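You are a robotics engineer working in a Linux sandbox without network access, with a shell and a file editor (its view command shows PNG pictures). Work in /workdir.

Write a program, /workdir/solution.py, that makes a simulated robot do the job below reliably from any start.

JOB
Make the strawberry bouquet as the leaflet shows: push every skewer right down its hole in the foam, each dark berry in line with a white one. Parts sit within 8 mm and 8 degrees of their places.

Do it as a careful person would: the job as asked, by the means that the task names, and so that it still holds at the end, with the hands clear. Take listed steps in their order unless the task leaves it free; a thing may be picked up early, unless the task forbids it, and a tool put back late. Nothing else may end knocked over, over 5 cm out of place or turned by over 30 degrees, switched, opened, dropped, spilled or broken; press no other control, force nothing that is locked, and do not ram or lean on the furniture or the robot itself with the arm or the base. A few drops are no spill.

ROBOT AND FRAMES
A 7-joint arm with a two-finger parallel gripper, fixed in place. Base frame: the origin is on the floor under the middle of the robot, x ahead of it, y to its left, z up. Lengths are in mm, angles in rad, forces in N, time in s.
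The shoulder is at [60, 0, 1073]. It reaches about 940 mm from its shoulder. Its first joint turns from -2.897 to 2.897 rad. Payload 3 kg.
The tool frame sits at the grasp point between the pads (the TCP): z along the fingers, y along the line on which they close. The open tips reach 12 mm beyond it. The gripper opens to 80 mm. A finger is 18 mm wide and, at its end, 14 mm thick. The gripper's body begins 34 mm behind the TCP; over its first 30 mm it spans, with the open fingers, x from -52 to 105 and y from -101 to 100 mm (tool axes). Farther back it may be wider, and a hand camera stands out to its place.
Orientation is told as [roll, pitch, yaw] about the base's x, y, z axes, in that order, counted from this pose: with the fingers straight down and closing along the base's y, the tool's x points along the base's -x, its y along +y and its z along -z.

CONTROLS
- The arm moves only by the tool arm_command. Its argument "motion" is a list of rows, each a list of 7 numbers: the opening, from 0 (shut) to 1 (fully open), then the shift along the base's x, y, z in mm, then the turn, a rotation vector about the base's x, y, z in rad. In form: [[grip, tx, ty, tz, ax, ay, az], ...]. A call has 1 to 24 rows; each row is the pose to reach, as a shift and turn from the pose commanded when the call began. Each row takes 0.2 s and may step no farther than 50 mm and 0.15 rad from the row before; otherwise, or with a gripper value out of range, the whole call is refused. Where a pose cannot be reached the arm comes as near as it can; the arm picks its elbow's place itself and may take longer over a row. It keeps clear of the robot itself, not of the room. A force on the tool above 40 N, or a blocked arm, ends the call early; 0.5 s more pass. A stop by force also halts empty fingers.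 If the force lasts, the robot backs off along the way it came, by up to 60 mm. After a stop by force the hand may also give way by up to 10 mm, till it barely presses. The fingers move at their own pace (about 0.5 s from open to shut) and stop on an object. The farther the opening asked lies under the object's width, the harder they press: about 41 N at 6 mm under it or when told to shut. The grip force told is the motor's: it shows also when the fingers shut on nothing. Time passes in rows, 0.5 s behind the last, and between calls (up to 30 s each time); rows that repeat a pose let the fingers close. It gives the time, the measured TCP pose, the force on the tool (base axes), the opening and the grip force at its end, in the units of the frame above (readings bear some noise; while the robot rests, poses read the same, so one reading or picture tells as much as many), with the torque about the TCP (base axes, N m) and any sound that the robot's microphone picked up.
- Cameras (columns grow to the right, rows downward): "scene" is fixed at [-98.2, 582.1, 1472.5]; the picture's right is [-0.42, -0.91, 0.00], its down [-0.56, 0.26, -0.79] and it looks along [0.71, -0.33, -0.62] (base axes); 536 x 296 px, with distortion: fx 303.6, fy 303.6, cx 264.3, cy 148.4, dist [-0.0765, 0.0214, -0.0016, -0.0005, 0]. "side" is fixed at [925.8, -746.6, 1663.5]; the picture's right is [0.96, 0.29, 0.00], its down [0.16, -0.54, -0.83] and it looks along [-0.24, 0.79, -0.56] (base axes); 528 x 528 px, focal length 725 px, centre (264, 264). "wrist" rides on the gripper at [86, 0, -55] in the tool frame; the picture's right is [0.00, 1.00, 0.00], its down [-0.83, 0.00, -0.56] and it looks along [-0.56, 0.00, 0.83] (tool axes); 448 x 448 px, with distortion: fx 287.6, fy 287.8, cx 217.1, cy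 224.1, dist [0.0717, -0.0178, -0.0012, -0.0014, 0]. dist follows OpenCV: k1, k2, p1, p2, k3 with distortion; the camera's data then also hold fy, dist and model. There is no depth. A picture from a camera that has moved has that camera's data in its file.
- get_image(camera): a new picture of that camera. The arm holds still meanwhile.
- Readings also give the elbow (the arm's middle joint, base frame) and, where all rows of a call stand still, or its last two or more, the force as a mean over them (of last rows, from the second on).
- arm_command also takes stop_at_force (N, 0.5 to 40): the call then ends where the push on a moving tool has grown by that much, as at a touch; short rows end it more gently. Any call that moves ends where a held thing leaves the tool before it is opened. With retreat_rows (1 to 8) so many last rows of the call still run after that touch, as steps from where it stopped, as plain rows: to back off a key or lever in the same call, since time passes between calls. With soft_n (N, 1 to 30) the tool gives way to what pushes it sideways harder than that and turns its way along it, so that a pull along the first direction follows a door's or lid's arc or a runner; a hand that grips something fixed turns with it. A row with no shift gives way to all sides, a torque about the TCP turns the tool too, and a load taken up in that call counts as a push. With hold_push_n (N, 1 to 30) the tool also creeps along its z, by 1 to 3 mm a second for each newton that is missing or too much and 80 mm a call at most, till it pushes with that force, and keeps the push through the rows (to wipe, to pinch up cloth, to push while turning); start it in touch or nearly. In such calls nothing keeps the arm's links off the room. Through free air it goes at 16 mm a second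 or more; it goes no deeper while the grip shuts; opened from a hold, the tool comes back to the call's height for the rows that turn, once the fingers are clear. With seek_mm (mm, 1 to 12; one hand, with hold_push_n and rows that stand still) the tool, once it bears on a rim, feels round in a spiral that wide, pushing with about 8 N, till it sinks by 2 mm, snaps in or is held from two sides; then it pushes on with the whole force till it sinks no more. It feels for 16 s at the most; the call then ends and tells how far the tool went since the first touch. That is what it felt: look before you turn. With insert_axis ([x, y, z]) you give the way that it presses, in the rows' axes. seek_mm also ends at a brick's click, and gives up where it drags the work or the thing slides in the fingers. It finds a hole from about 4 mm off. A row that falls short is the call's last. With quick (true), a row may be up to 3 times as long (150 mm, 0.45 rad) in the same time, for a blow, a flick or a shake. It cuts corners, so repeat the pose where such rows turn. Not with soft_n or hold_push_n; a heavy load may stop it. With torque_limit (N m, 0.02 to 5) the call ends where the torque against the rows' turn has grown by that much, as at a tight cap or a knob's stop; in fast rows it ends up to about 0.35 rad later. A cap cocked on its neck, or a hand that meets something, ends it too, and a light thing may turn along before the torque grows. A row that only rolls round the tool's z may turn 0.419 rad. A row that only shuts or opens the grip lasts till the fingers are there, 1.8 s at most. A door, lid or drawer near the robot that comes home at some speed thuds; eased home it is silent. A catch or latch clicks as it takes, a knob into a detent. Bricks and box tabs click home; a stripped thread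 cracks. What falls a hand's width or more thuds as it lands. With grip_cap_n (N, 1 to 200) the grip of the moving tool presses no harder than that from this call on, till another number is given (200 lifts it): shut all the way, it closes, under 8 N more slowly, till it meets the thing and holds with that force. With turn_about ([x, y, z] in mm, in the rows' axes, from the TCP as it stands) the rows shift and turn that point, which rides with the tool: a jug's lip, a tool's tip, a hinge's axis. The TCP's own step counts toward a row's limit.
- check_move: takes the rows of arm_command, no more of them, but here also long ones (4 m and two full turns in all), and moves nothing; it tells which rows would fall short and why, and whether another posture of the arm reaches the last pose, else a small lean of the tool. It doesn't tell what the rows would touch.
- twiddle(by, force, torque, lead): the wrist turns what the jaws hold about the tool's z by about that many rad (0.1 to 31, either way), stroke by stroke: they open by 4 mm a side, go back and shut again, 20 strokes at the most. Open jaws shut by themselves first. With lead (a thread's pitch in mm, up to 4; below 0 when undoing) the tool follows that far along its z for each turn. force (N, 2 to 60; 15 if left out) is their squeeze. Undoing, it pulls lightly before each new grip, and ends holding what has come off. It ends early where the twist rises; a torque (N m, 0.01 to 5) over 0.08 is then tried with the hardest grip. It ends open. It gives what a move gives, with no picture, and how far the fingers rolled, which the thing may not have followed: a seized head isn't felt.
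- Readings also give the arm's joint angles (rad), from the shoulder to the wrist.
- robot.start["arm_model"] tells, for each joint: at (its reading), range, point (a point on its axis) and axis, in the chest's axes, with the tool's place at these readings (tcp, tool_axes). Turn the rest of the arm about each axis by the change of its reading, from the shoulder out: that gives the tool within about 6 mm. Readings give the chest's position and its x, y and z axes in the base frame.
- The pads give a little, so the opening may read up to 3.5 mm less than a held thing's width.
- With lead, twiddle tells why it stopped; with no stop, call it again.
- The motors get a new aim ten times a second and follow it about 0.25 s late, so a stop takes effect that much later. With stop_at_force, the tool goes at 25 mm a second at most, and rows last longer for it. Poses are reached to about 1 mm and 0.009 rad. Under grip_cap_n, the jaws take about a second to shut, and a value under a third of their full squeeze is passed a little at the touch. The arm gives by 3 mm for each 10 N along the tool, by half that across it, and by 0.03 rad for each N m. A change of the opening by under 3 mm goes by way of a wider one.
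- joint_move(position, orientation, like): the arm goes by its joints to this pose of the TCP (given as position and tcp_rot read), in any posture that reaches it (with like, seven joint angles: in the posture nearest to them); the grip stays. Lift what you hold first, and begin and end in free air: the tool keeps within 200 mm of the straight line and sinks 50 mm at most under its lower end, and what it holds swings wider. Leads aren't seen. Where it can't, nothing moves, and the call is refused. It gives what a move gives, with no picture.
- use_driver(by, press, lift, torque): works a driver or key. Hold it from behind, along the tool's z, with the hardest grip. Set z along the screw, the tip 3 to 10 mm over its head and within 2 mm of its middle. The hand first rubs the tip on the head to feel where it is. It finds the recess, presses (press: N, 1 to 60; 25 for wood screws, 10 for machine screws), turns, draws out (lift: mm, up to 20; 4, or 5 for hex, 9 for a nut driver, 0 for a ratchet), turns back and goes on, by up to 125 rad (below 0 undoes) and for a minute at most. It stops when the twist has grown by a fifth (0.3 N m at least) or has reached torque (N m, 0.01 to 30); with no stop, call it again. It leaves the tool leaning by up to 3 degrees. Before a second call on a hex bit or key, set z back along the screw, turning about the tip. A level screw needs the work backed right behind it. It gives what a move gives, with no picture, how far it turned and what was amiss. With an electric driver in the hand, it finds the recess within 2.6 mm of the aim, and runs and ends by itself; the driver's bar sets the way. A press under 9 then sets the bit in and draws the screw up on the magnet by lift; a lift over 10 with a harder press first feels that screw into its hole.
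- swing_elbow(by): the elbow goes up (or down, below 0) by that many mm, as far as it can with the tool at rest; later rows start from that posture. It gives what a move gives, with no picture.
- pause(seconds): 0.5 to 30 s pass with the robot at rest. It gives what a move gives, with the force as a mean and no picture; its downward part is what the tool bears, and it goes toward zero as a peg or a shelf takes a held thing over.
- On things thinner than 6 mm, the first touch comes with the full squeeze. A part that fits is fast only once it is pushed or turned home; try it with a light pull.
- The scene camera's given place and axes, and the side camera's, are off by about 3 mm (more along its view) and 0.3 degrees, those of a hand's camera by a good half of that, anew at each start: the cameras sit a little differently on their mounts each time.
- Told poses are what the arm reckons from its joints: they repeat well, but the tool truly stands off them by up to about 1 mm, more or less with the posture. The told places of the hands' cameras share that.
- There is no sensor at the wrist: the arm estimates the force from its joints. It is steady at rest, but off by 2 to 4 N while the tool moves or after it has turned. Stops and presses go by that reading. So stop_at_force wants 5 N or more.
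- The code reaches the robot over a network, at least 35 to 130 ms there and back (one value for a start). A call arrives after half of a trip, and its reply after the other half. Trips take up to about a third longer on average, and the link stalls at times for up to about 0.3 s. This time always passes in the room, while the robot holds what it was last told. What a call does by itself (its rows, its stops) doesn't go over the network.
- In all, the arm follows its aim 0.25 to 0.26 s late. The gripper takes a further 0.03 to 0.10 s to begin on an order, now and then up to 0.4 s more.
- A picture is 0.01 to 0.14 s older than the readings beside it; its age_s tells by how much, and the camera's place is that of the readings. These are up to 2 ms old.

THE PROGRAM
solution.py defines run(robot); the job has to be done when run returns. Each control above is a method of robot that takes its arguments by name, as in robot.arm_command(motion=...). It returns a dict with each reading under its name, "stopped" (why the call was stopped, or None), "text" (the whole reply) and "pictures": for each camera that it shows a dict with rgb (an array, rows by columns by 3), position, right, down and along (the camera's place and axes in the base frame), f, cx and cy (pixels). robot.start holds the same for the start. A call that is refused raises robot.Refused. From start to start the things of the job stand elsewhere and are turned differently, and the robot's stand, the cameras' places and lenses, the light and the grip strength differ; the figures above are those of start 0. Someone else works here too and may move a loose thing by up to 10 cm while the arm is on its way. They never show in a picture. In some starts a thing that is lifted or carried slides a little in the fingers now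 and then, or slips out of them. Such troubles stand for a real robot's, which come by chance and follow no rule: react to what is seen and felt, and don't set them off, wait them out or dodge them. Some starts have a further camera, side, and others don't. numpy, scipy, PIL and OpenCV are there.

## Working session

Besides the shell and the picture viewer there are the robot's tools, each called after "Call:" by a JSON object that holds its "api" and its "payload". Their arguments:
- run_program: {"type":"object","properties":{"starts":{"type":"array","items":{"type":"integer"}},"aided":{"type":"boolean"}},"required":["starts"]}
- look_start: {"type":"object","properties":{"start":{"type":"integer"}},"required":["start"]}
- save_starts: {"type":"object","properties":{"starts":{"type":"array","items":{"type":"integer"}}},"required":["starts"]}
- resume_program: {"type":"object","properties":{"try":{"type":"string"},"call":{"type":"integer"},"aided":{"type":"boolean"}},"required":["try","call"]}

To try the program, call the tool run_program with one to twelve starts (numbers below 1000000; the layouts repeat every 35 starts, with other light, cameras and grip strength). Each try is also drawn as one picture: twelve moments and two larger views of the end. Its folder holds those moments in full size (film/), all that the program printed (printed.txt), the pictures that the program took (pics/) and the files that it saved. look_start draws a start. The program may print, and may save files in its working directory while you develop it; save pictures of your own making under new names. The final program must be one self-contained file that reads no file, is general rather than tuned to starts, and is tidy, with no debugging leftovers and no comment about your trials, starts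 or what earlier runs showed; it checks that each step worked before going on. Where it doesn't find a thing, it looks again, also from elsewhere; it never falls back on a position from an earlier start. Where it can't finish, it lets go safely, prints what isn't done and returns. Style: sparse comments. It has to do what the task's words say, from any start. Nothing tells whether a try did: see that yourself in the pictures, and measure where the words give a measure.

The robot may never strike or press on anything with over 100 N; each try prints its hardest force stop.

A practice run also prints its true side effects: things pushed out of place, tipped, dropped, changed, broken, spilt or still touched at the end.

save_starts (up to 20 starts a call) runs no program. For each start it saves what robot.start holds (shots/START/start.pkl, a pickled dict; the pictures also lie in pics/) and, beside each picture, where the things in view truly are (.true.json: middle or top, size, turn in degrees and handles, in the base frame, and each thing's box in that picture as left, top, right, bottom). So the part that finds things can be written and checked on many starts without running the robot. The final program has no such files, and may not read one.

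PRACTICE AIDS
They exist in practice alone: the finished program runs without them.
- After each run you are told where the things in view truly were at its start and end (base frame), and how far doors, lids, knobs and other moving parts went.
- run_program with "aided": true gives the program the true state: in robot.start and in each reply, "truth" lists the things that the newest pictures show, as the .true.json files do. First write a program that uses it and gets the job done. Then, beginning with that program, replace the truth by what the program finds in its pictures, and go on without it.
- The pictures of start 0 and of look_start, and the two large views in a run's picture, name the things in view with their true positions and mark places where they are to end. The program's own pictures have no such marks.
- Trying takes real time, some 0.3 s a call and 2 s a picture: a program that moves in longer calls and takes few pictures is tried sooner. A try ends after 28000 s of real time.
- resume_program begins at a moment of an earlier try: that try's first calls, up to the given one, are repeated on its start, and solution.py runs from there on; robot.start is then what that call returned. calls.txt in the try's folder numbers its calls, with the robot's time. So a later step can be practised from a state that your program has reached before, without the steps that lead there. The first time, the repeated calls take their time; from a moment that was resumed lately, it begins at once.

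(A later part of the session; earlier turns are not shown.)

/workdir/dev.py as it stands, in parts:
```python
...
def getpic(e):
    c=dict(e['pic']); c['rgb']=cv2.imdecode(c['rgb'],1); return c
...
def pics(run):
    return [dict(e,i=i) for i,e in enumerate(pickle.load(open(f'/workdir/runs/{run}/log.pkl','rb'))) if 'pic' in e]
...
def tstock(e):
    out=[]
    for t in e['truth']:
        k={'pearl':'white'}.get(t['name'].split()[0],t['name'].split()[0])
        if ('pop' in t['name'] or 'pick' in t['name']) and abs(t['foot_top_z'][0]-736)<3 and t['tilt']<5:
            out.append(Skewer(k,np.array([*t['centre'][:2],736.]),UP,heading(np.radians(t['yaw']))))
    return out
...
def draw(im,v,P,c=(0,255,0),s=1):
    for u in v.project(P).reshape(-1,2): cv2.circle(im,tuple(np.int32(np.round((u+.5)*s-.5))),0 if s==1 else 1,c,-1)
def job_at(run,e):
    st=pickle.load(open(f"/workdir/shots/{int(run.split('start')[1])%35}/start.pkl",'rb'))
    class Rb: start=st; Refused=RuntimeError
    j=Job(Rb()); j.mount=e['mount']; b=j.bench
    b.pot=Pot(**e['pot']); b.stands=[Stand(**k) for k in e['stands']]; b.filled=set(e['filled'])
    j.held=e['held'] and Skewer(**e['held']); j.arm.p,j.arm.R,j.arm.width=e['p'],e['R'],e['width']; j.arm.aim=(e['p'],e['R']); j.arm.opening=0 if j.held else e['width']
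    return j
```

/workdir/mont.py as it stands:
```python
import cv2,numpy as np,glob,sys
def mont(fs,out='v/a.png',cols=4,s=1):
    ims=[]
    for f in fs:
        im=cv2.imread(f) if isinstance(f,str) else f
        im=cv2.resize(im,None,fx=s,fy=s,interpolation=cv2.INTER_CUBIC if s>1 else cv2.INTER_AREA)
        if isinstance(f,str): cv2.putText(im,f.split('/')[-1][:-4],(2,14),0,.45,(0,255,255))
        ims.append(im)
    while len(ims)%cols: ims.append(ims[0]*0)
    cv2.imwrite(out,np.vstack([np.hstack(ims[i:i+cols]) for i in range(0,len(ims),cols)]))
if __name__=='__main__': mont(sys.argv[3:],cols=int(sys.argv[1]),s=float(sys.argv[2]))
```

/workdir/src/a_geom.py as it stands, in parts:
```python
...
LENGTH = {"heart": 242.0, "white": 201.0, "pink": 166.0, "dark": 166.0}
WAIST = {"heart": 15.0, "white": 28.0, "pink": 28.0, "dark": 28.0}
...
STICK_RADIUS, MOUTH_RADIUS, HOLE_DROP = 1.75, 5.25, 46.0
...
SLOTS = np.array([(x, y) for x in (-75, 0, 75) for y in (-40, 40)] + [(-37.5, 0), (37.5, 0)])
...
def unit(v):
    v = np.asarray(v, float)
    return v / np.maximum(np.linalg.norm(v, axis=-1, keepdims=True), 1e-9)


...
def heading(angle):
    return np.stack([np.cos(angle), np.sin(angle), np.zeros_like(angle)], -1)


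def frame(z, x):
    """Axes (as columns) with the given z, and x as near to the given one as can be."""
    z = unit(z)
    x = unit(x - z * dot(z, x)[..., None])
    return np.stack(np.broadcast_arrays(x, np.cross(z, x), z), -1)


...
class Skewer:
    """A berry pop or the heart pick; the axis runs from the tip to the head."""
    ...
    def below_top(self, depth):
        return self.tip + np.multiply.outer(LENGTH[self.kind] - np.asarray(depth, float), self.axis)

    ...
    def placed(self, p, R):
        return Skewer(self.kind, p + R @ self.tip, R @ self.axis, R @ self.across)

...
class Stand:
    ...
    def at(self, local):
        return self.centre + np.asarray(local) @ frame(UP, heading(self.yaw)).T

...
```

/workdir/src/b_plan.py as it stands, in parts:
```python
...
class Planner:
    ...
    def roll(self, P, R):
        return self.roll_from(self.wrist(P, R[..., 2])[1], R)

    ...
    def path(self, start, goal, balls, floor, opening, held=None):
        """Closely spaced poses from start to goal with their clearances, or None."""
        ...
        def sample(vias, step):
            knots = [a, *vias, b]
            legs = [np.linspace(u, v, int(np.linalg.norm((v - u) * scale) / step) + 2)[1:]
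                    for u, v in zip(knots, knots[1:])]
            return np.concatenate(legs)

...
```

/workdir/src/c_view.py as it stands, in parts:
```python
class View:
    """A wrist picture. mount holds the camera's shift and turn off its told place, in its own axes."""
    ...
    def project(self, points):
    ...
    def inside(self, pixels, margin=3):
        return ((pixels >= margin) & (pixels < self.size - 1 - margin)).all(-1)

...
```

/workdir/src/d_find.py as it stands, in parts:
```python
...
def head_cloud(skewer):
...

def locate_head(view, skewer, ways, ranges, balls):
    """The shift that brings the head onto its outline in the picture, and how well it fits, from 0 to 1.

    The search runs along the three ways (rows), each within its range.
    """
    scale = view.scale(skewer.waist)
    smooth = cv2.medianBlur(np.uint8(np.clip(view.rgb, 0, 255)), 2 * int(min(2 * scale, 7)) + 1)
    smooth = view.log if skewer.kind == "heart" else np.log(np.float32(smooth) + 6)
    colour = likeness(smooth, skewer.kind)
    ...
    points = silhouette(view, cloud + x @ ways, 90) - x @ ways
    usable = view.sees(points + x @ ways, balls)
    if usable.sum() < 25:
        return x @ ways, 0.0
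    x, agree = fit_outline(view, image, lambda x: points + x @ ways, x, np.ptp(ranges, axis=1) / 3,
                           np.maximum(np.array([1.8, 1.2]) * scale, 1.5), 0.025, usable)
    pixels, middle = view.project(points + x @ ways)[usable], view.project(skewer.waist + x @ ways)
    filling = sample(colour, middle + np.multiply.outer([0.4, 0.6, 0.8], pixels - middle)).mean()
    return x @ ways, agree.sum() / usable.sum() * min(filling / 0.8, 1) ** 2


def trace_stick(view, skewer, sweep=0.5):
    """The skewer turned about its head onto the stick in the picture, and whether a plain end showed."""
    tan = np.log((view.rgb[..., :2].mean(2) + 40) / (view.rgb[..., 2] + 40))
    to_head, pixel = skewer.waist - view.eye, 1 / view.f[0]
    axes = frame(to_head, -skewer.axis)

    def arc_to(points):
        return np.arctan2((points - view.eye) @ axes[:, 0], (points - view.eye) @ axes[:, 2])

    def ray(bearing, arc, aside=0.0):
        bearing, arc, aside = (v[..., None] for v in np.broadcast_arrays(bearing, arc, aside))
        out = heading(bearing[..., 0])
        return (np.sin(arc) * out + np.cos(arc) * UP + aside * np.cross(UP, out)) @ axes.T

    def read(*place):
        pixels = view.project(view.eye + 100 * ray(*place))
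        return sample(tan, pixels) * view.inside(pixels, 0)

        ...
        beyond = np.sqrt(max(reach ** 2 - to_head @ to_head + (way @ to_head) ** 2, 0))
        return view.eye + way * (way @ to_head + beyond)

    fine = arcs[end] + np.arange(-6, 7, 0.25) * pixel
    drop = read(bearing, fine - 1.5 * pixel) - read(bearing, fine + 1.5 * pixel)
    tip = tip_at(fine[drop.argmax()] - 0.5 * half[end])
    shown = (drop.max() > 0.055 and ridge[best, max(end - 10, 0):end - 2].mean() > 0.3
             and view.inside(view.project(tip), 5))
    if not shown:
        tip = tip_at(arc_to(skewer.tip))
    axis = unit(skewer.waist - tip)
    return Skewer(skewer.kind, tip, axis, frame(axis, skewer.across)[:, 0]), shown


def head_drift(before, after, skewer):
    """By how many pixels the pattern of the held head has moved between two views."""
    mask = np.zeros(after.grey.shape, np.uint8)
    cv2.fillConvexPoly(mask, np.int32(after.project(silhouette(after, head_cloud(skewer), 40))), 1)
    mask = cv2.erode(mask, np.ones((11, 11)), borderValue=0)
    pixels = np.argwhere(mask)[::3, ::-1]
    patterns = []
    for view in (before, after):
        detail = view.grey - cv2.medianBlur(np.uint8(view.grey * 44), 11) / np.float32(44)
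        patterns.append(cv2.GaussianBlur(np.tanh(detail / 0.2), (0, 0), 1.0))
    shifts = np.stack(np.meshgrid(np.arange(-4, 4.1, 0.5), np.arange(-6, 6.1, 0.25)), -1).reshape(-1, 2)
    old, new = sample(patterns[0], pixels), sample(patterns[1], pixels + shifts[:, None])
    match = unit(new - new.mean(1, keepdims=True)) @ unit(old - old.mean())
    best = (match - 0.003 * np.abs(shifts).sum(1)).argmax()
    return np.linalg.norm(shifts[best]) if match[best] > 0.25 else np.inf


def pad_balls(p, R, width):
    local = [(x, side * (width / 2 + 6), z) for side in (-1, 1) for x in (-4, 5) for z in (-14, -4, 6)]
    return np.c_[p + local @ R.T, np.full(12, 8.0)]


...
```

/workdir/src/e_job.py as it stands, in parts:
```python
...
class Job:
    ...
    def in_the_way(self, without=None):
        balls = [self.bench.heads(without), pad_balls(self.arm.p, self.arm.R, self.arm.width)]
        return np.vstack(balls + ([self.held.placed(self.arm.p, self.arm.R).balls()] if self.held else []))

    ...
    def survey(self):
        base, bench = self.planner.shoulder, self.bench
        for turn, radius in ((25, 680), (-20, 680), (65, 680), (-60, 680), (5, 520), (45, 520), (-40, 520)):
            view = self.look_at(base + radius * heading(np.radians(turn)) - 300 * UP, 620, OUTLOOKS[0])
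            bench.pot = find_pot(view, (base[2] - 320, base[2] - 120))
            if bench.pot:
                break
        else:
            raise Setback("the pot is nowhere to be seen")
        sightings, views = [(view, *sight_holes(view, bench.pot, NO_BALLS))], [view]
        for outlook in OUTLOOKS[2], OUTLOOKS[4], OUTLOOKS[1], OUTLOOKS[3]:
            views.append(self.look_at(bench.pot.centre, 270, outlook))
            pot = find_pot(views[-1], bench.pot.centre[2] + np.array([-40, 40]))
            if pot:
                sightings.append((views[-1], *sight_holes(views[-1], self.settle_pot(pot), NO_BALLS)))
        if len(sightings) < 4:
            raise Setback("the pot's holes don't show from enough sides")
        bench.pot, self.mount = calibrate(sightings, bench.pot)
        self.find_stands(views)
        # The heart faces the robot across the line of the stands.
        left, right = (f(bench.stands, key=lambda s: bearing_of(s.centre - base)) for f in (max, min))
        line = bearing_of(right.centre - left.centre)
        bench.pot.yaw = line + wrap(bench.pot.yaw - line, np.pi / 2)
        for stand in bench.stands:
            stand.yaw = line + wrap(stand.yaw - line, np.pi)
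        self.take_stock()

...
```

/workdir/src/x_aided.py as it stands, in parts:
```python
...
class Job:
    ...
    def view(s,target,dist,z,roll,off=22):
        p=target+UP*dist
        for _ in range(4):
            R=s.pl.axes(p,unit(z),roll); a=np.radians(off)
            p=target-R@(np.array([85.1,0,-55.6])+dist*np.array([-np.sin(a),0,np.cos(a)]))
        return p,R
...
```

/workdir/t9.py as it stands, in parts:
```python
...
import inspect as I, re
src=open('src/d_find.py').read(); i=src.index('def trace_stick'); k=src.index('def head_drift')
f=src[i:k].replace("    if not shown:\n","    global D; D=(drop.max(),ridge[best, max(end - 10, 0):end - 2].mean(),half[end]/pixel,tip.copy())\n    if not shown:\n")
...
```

```bash
cd /workdir && cat > t10.py <<'EOF'
from dev import *
import matplotlib; matplotlib.use('Agg')
EOF
python3 t10.py 2>&1 | tail -1; cat > t10.py <<'EOF'
from dev import *
src=open('src/d_find.py').read(); i=src.index('def trace_stick'); k=src.index('def head_drift')
f=src[i:k].replace("    if not shown:\n","    global D; D=dict(locals())\n    if not shown:\n")
exec(f)
for run,n in (('010_start0',40),('011_start2',57),('011_start5',50),('011_start6',53),('011_start2',220)):
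    e=[e for e in pics(run) if e['n']==n][0]
    v=View(getpic(e),e['mount']); k0=Skewer(**e['held']).placed(e['p'],e['R']); trace_stick(v,k0)
    s=slice(D['end']-10,D['end']+26,2); a=D['arcs'][s]; b=D['bearing']; h=D['half'][s]
    col=lambda aside: sample(v.log,v.project(v.eye+100*D['ray'](b,a,aside)))
    print(run,n); print(' tan ',D['core'][D['best']][s]); print(' side',D['read'](b,a,h+2.2*D['pixel']))
    print(' cont',np.minimum(*(np.linalg.norm(col(0*h)-col(sd*(h+2.2*D['pixel'])),axis=1) for sd in (-1,1))))
EOF
python3 t10.py
```

```text
ModuleNotFoundError: No module named 'matplotlib'
010_start0 40
 tan  [ 0.16  0.13  0.11  0.1   0.1   0.09  0.09  0.09  0.09  0.08  0.07  0.02 -0.03 -0.04 -0.04 -0.04 -0.04 -0.04]
 side [-0.03 -0.03 -0.03 -0.03 -0.03 -0.03 -0.03 -0.03 -0.03 -0.03 -0.03 -0.04 -0.04 -0.04 -0.04 -0.04 -0.04 -0.04]
 cont [0.77 0.46 0.83 0.77 0.77 0.7  0.63 0.54 0.5  0.49 0.58 0.53 0.03 0.   0.01 0.01 0.   0.02]
011_start2 57
 tan  [ 0.11  0.13  0.14  0.14  0.11  0.08  0.07  0.07  0.06  0.06  0.05  0.01 -0.03 -0.04 -0.04 -0.04 -0.03 -0.  ]
 side [-0.03 -0.03 -0.02 -0.02 -0.02 -0.02 -0.02 -0.02 -0.02 -0.02 -0.02 -0.03 -0.04 -0.04 -0.04 -0.04 -0.04 -0.04]
 cont [0.58 0.41 0.8  0.73 0.15 0.51 0.47 0.48 0.45 0.45 0.47 0.42 0.11 0.   0.   0.   0.03 0.09]
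011_start5 50
 tan  [ 0.13  0.12  0.11  0.1   0.09  0.09  0.08  0.09  0.1   0.09  0.08  0.07  0.06  0.05  0.   -0.04 -0.05 -0.04]
 side [-0.03 -0.03 -0.03 -0.03 -0.04 -0.04 -0.03 -0.03 -0.03 -0.03 -0.03 -0.03 -0.03 -0.03 -0.04 -0.04 -0.04 -0.04]
 cont [0.26 0.37 0.49 0.57 0.59 0.61 0.6  0.58 0.5  0.43 0.36 0.36 0.37 0.49 0.41 0.04 0.   0.02]
011_start6 53
 tan  [ 0.12  0.11  0.11  0.11  0.1   0.09  0.09  0.09  0.09  0.09  0.07  0.06  0.05  0.02 -0.03 -0.04 -0.04 -0.04]
 side [-0.04 -0.04 -0.04 -0.04 -0.03 -0.02 -0.03 -0.04 -0.04 -0.04 -0.04 -0.04 -0.04 -0.04 -0.04 -0.04 -0.04 -0.04]
 cont [0.7  1.22 1.23 1.11 0.67 0.56 0.86 1.   0.95 0.9  0.85 0.87 0.86 0.69 0.1  0.   0.01 0.  ]
011_start2 220
 tan  [ 0.18  0.14  0.13  0.11  0.1   0.08  0.06  0.05  0.05  0.02 -0.01 -0.03 -0.04 -0.03 -0.04 -0.04 -0.03 -0.03]
 side [ 0.06 -0.01 -0.02 -0.03 -0.03 -0.02 -0.03 -0.03 -0.03 -0.04 -0.04 -0.03 -0.03 -0.03 -0.03 -0.03 -0.04 -0.03]
 cont [0.82 0.3  0.6  0.65 0.71 0.76 0.77 0.76 0.72 0.59 0.21 0.02 0.02 0.03 0.03 0.02 0.01 0.04]
```

```bash
cd /workdir && python3 - <<'EOF'
s=open('src/d_find.py').read()
def rep(a,b):
    global s
    assert s.count(a)==1,(s.count(a),a)
    s=s.replace(a,b)
i=s.index("    def read(*place):"); k=s.index("def head_drift")
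s=s[:i]+'''    def read(image, *place):
        return sample(image, view.project(view.eye + 100 * ray(*place)))

    # The stick is the unbroken tan ridge that runs out from behind the head and its leaves.
    leaves = skewer.below_top(52) + 12 * frame(skewer.axis, -to_head)[:, 0]
    arcs = np.arange(arc_to(np.r_[head_cloud(skewer), [leaves]]).max() + 3 * pixel, 1.3, pixel)
    stick = skewer.below_top(np.arange(45, LENGTH[skewer.kind]))
    half = np.interp(arcs, arc_to(stick), STICK_RADIUS / np.linalg.norm(stick - view.eye, axis=1))
    bearings, steps = np.arange(-sweep, sweep, 0.004)[:, None], np.arange(len(arcs))
    flanks = [side * (half + 2.2 * pixel) for side in (-1, 1)]
    core = (read(tan, bearings, arcs, 0.5 * half) + read(tan, bearings, arcs, -0.5 * half)) / 2
    ridge = sum(np.tanh(np.maximum(core - read(tan, bearings, arcs, flank), 0) / 0.25) for flank in flanks) / 2
    middle = read(view.log, bearings, arcs)
    contrast = np.min([np.linalg.norm(middle - read(view.log, bearings, arcs, flank), axis=2) for flank in flanks], 0)
    wood = (core > 0.09) | (contrast > 0.2) & (ridge > 0.14)
    wood &= view.inside(view.project(view.eye + 100 * ray(bearings, arcs)), 0)
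    ends = (~wood & ~np.roll(wood, -1, 1) & (steps >= 7)).argmax(1)
    run = steps < ends[:, None]
    score = (ridge * run).sum(1) * (1 - 0.5 * np.abs(bearings[:, 0]))
    best = score.argmax()
    if score[best] < 4:
        return None, False
    near, end = slice(max(best - 7, 0), best + 8), ends[best]
    weight = ridge[near] @ (run[best] * steps ** 2)
    bearing = np.average(bearings[near, 0], weights=np.maximum(weight - 0.8 * weight.max(), 0))

    def tip_at(arc):
        way, reach = ray(bearing, arc), LENGTH[skewer.kind] - WAIST[skewer.kind]
        beyond = np.sqrt(max(reach ** 2 - to_head @ to_head + (way @ to_head) ** 2, 0))
        return view.eye + way * (way @ to_head + beyond)

    # At its end the colour changes sharply to that of the ground.
    fine = arcs[end] + np.arange(-5, 6, 0.25) * pixel
    drop = np.linalg.norm(read(view.log, bearing, fine - 1.5 * pixel) - read(view.log, bearing, fine + 1.5 * pixel),
                          axis=1)
    last = fine[drop.argmax()]
    before, beyond = (read(tan, bearing, last + pixel * offsets).mean() for offsets in (-np.r_[3:9], np.r_[2:5]))
    tip = tip_at(last - 0.5 * half[end])
    shown = (drop.max() > 0.1 and before - beyond > 0.06 and ridge[best, max(end - 12, 0):end - 2].mean() > 0.25
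             and view.inside(view.project(tip), 5))
    if not shown:
        tip = tip_at(arc_to(skewer.tip))
    axis = unit(skewer.waist - tip)
    return Skewer(skewer.kind, tip, axis, frame(axis, skewer.across)[:, 0]), shown


'''+s[k:]
open('src/d_find.py','w').write(s)
EOF
cat > t9.py <<'EOF'
from dev import *
src=open('src_bak1/d_find.py').read(); i=src.index('def trace_stick'); k=src.index('def head_drift')
exec(src[i:k].replace('trace_stick','old_trace'))
rows=[];ims=[]
for run in sorted(os.path.basename(d) for d in glob.glob('runs/01[01]_*')):
    L=open(f'runs/{run}/log.txt').read().split('\n'); ns=set(); st=False
    for l in L:
        if ' stage ' in l: st=True
        elif 'PIC' in l and st: ns.add(int(l.split()[2])); st=False
    for e in pics(run):
        if e['n'] in ns and e['held']:
            v=View(getpic(e),e['mount']); k0=Skewer(**e['held']).placed(e['p'],e['R'])
            k,sh=trace_stick(v,k0); ko,so=old_trace(v,k0); d=(k.tip-ko.tip)@frame(k.axis,e['R'][:,1])
            if sh and so: rows.append(d)
            if not(sh and so) or np.linalg.norm(d)>1.3:
                print(run,e['n'],k0.kind,sh,so,d)
                im=cv2.resize(getpic(e)['rgb'][...,::-1],None,fx=4,fy=4,interpolation=cv2.INTER_CUBIC); draw(im,v,ko.tip,(255,0,0),4); draw(im,v,k.tip,(0,255,0),4)
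                u=np.int32(v.project(k.tip)*4); u[1]=max(u[1],80); ims.append(im[u[1]-80:u[1]+120,u[0]-80:u[0]+80])
print(len(rows),np.mean(rows,0),np.std(rows,0)); mont(ims,cols=8)
EOF
python3 t9.py
```

```text
010_start0 40 heart True False [ 0.    0.35 -0.  ]
010_start0 42 heart True False [-0.26  0.13 -0.  ]
010_start8 39 heart True True [-0.09  1.68 -0.01]
011_start2 57 heart True False [ 0.28 -0.62 -0.  ]
011_start2 59 heart False False [ 0.37 -0.02 -0.  ]
011_start2 220 pink True False [-0.7  -0.84 -0.  ]
011_start3 217 pink True False [ 1.03 -0.11 -0.  ]
011_start4 184 pink False True [ 0.85  1.26 -0.01]
011_start5 50 heart True False [ -0.18 -14.39  -0.46]
011_start5 52 heart True False [ -0.24 -14.22  -0.45]
011_start6 51 heart True False [-0.66  0.37 -0.  ]
011_start6 53 heart True False [-0.51  0.59 -0.  ]
011_start7 120 white True True [-0.19  2.38 -0.02]
011_start9 72 white False True [-0.09  0.72 -0.  ]
158 [ 0.05  0.4  -0.  ] [0.2  0.42 0.  ]
```

View /workdir/v/a.png

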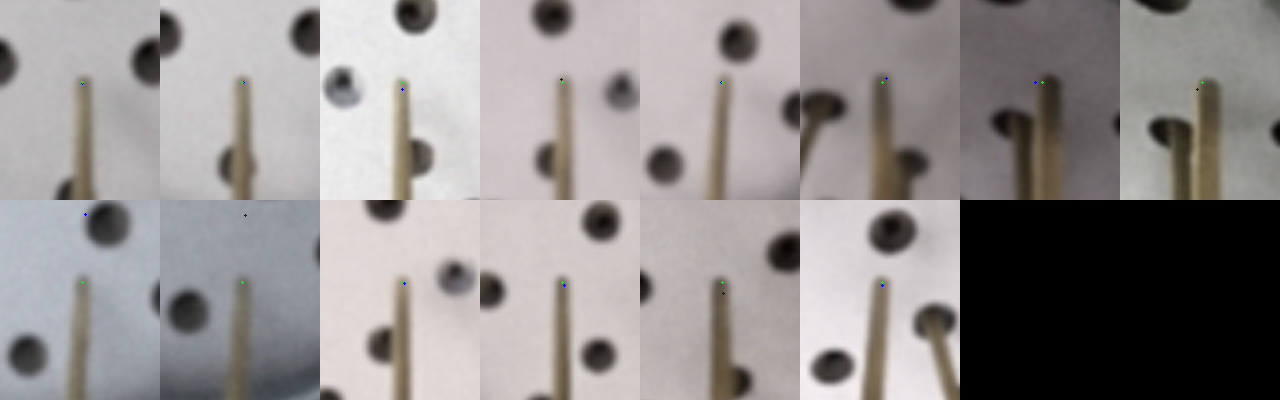

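```bash
cd /workdir && python3 - <<'EOF'
s=open('src/d_find.py').read()
i=s.index("    # At its end the colour"); k=s.index("    if not shown:\n")
s=s[:i]+'''    def change(arc, aside, before, beyond):
        return np.linalg.norm(read(view.log, bearing, arc - before * pixel, aside)
                              - read(view.log, bearing, arc + beyond * pixel, aside), axis=1)

    # At its end the colour changes sharply to that of the ground.
    offsets = np.arange(-6, 6.1, 0.25) * pixel
    drop = change(arcs[end] + offsets, 0, 1.5, 1.5)
    last = arcs[end] + offsets[drop.argmax()]
    breadth = change(last, offsets, 3, 2) + 1e-6
    bearing += np.average(offsets, weights=np.clip(breadth / breadth.max() - 0.25, 0, 0.25)) / np.sin(last)
    before, beyond = (read(tan, bearing, last + pixel * span).mean() for span in (-np.r_[3:9], np.r_[2:5]))
    tip = tip_at(last - 0.5 * half[end])
    shown = (drop.max() > 0.1 and before - beyond > 0.05 and ridge[best, max(end - 12, 0):end - 2].mean() > 0.2
             and view.inside(view.project(tip), 5))
'''+s[k:]
open('src/d_find.py','w').write(s)
EOF
sed -i 's/> *1.3:/>1.0:/' t9.py; python3 t9.py | tail -22
```

```text
011_start3 274 pink True True [ 0.63  0.8  -0.  ]
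011_start4 72 white True True [ 0.81  0.64 -0.  ]
011_start4 135 white True True [ 1.08  0.69 -0.  ]
011_start4 184 pink True True [ 1.94  0.39 -0.01]
011_start4 205 pink True True [ 0.57  0.83 -0.  ]
011_start4 318 dark True True [ 0.95  0.39 -0.  ]
011_start5 50 heart True False [  0.32 -14.4   -0.46]
011_start5 52 heart True False [  0.22 -14.24  -0.45]
011_start5 98 white True True [ 0.84  0.92 -0.  ]
011_start5 119 white True True [ 0.73  0.94 -0.  ]
011_start5 298 dark True True [ 0.13  1.   -0.  ]
011_start5 320 dark True True [-0.58 -0.83 -0.  ]
011_start6 51 heart True False [-0.5   0.37 -0.  ]
011_start6 53 heart True False [-0.46  0.59 -0.  ]
011_start7 120 white True True [-0.53  2.38 -0.02]
011_start7 143 white True True [ 0.76  0.69 -0.  ]
011_start7 343 dark True True [-0.99  0.43 -0.  ]
011_start7 365 dark True True [-0.64 -0.85 -0.  ]
011_start9 72 white False True [ 0.74  0.67 -0.  ]
011_start9 75 white True True [ 0.84  0.89 -0.  ]
011_start9 160 pink True True [ 1.06  0.42 -0.  ]
159 [ 0.25  0.4  -0.  ] [0.49 0.42 0.  ]
```

View /workdir/v/a.png

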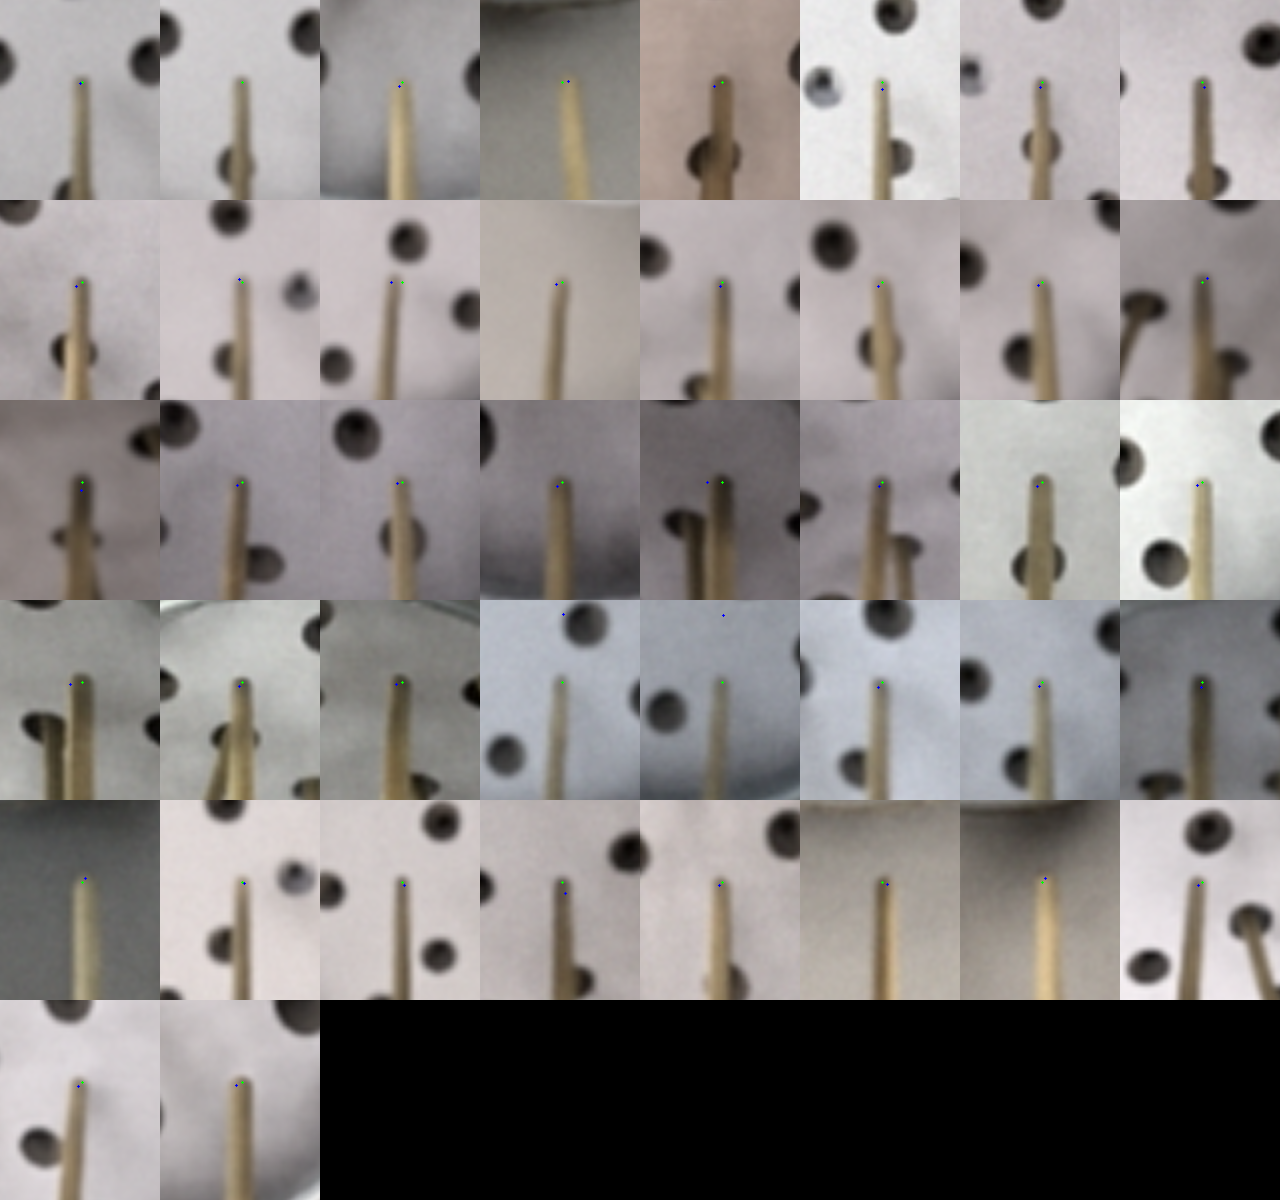

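```bash
cd /workdir && cat > t11.py <<'EOF'
from dev import *
res={}
ims=[]
for run in sorted(os.path.basename(d) for d in glob.glob('runs/011_*')):
    E=pics(run); prev=[]
    for e in E:
        close=e['tag'].startswith('look<press_down<push_home'); far='watch_pot<inspect' in e['tag'] or 'watch_pot<straigh' in e['tag']
        if e['tag']=='look<take' and e['held'] and len(ims)<12 and e['n']%7==0:
            j=job_at(run,e); v=View(getpic(e),e['mount']); im=getpic(e)['rgb'][...,::-1].copy()
            tip=j.held.placed(e['p'],e['R']).tip
            m=min((s.at([*x,0]) for s in j.bench.stands for x in SLOTS),key=lambda m:np.linalg.norm(m-tip))
            im=cv2.resize(im,None,fx=3,fy=3,interpolation=cv2.INTER_CUBIC); draw(im,v,m+3*heading(np.arange(8)*np.pi/4),(0,255,0),3); u=np.clip(np.int32(v.project(m)*3),100,1200); ims.append(im[u[1]-100:u[1]+100,u[0]-100:u[0]+100])
        if not(close or far): continue
        j=job_at(run,e); v=View(getpic(e),e['mount'])
        if close:
            new=[h for h in e['filled'] if h not in prev]
            prev=e['filled']
        for h in (new if close else e['filled']):
            seat=j.bench.pot.seat(h); play=0.035*(LENGTH[seat.kind]-WAIST[seat.kind])
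            sh,fit=locate_head(v,seat,frame(seat.axis,v.eye-seat.tip).T,[(-2,2),(-play,play),(-play,42)],j.in_the_way(h))
            res.setdefault((close,seat.kind),[]).append((sh@seat.axis,fit))
for k,r in sorted(res.items()):
    r=np.array(r); g=r[r[:,1]>.3]; print(k,len(r),len(g),'fit',np.percentile(r[:,1],[0,10,50]),'h',np.percentile(g[:,0],[0,10,50,90,97,100]))
mont(ims,cols=6)
EOF
python3 t11.py
```

```text
(False, 'dark') 195 156 fit [0.   0.   0.66] h [-0.95  1.62  2.49  4.31  5.14  6.36]
(False, 'heart') 53 42 fit [0.1  0.25 0.41] h [-7.45 -3.99 -0.21  4.52  4.88  6.39]
(False, 'pink') 204 180 fit [0.   0.   0.64] h [0.14 1.36 2.3  3.41 4.63 5.84]
(False, 'white') 204 176 fit [0.   0.21 0.7 ] h [-9.96 -2.53  2.77  4.57  6.57  8.35]
(True, 'dark') 28 27 fit [0.26 0.53 0.79] h [-1.68 -1.2   2.65  3.5   4.03  4.09]
(True, 'heart') 8 8 fit [0.38 0.39 0.46] h [-6.92 -5.71  0.27  4.81  5.64  6.  ]
(True, 'pink') 31 31 fit [0.58 0.66 0.77] h [-3.15 -2.48 -1.02  2.42  3.38  3.69]
(True, 'white') 32 32 fit [0.39 0.54 0.65] h [-4.84 -3.14 -0.04  4.1   4.32  4.56]
```

View /workdir/v/a.png

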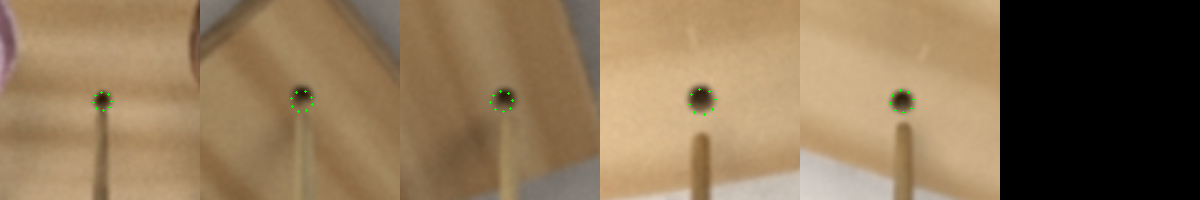

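```bash
cd /workdir && cat > t12.py <<'EOF'
from dev import *
src=open('src/d_find.py').read(); i=src.index('def locate_head'); k=src.index('def trace_stick')
exec(src[i:k].replace("    return x @ ways, agree.sum()","    global D; D=dict(locals())\n    return x @ ways, agree.sum()"))
ims=[];res={}
for run in sorted(os.path.basename(d) for d in glob.glob('runs/01[01]_*')):
    for e in pics(run):
        if not e['pot'] or len(e['stands'])<2 or e['held']: continue
        j=job_at(run,e)
        if e['filled']==[0] and 'press_down' in e['tag'] or 'inspect' in e['tag']:
            tag='close' if 'press' in e['tag'] else 'far'
            v=View(getpic(e),e['mount']); seat=j.bench.pot.seat(0); sh,fit=locate_head(v,seat,frame(seat.axis,v.eye-seat.tip).T,[(-2,2),(-8,8),(-8,42)],j.in_the_way(0))
        elif not e['filled'] and ('take_stock' in e['tag'] or e['tag']=='look<take' and e['width']>60):
            tag='stock' if 'stock' in e['tag'] else 'hover'
            v=View(getpic(e),e['mount']); t=[s for s in tstock(e) if s.kind=='heart'][0]
            st,sl=min(((s,k) for s in j.bench.stands for k in range(8)),key=lambda a:np.linalg.norm(a[0].seat(a[1],'heart').tip-t.tip)); seat=st.seat(sl,'heart')
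            if np.linalg.norm((v.eye-seat.tip)[:2])>300: continue
            r=4 if tag=='stock' else 9
            sh,fit=locate_head(v,seat,np.eye(3),[(-r,r),(-r,r),(-.5,.5)],pad_balls(e['p'],e['R'],e['width']))
        else: continue
        res.setdefault(tag,[]).append((fit,D['agree'].sum()/D['usable'].sum(),D['filling']))
        if fit<.42 and sum(t==tag for t,_ in ims)<6:
            im=cv2.resize(getpic(e)['rgb'][...,::-1],None,fx=2,fy=2,interpolation=cv2.INTER_CUBIC); P=D['points']+sh
            draw(im,v,P[D['agree']],(0,255,0),2); draw(im,v,P[~D['agree']],(255,255,0),2); u=np.clip(np.int32(v.project(seat.waist)*2),120,896-120); ims.append((tag,im[u[1]-120:u[1]+120,u[0]-120:u[0]+120]))
for k,r in res.items(): print(k,len(r),np.percentile(r,[0,10,50],axis=0).T.ravel())
mont([i for _,i in sorted(ims,key=lambda a:a[0])],cols=6)
EOF
python3 t12.py
```

```text
stock 61 [0.17 0.27 0.39 0.46 0.49 0.62 0.42 0.56 0.63]
hover 11 [0.52 0.53 0.59 0.73 0.8  0.82 0.65 0.66 0.68]
close 15 [0.32 0.41 0.46 0.42 0.55 0.6  0.64 0.67 0.69]
far 29 [0.22 0.25 0.41 0.41 0.52 0.76 0.44 0.49 0.62]
```

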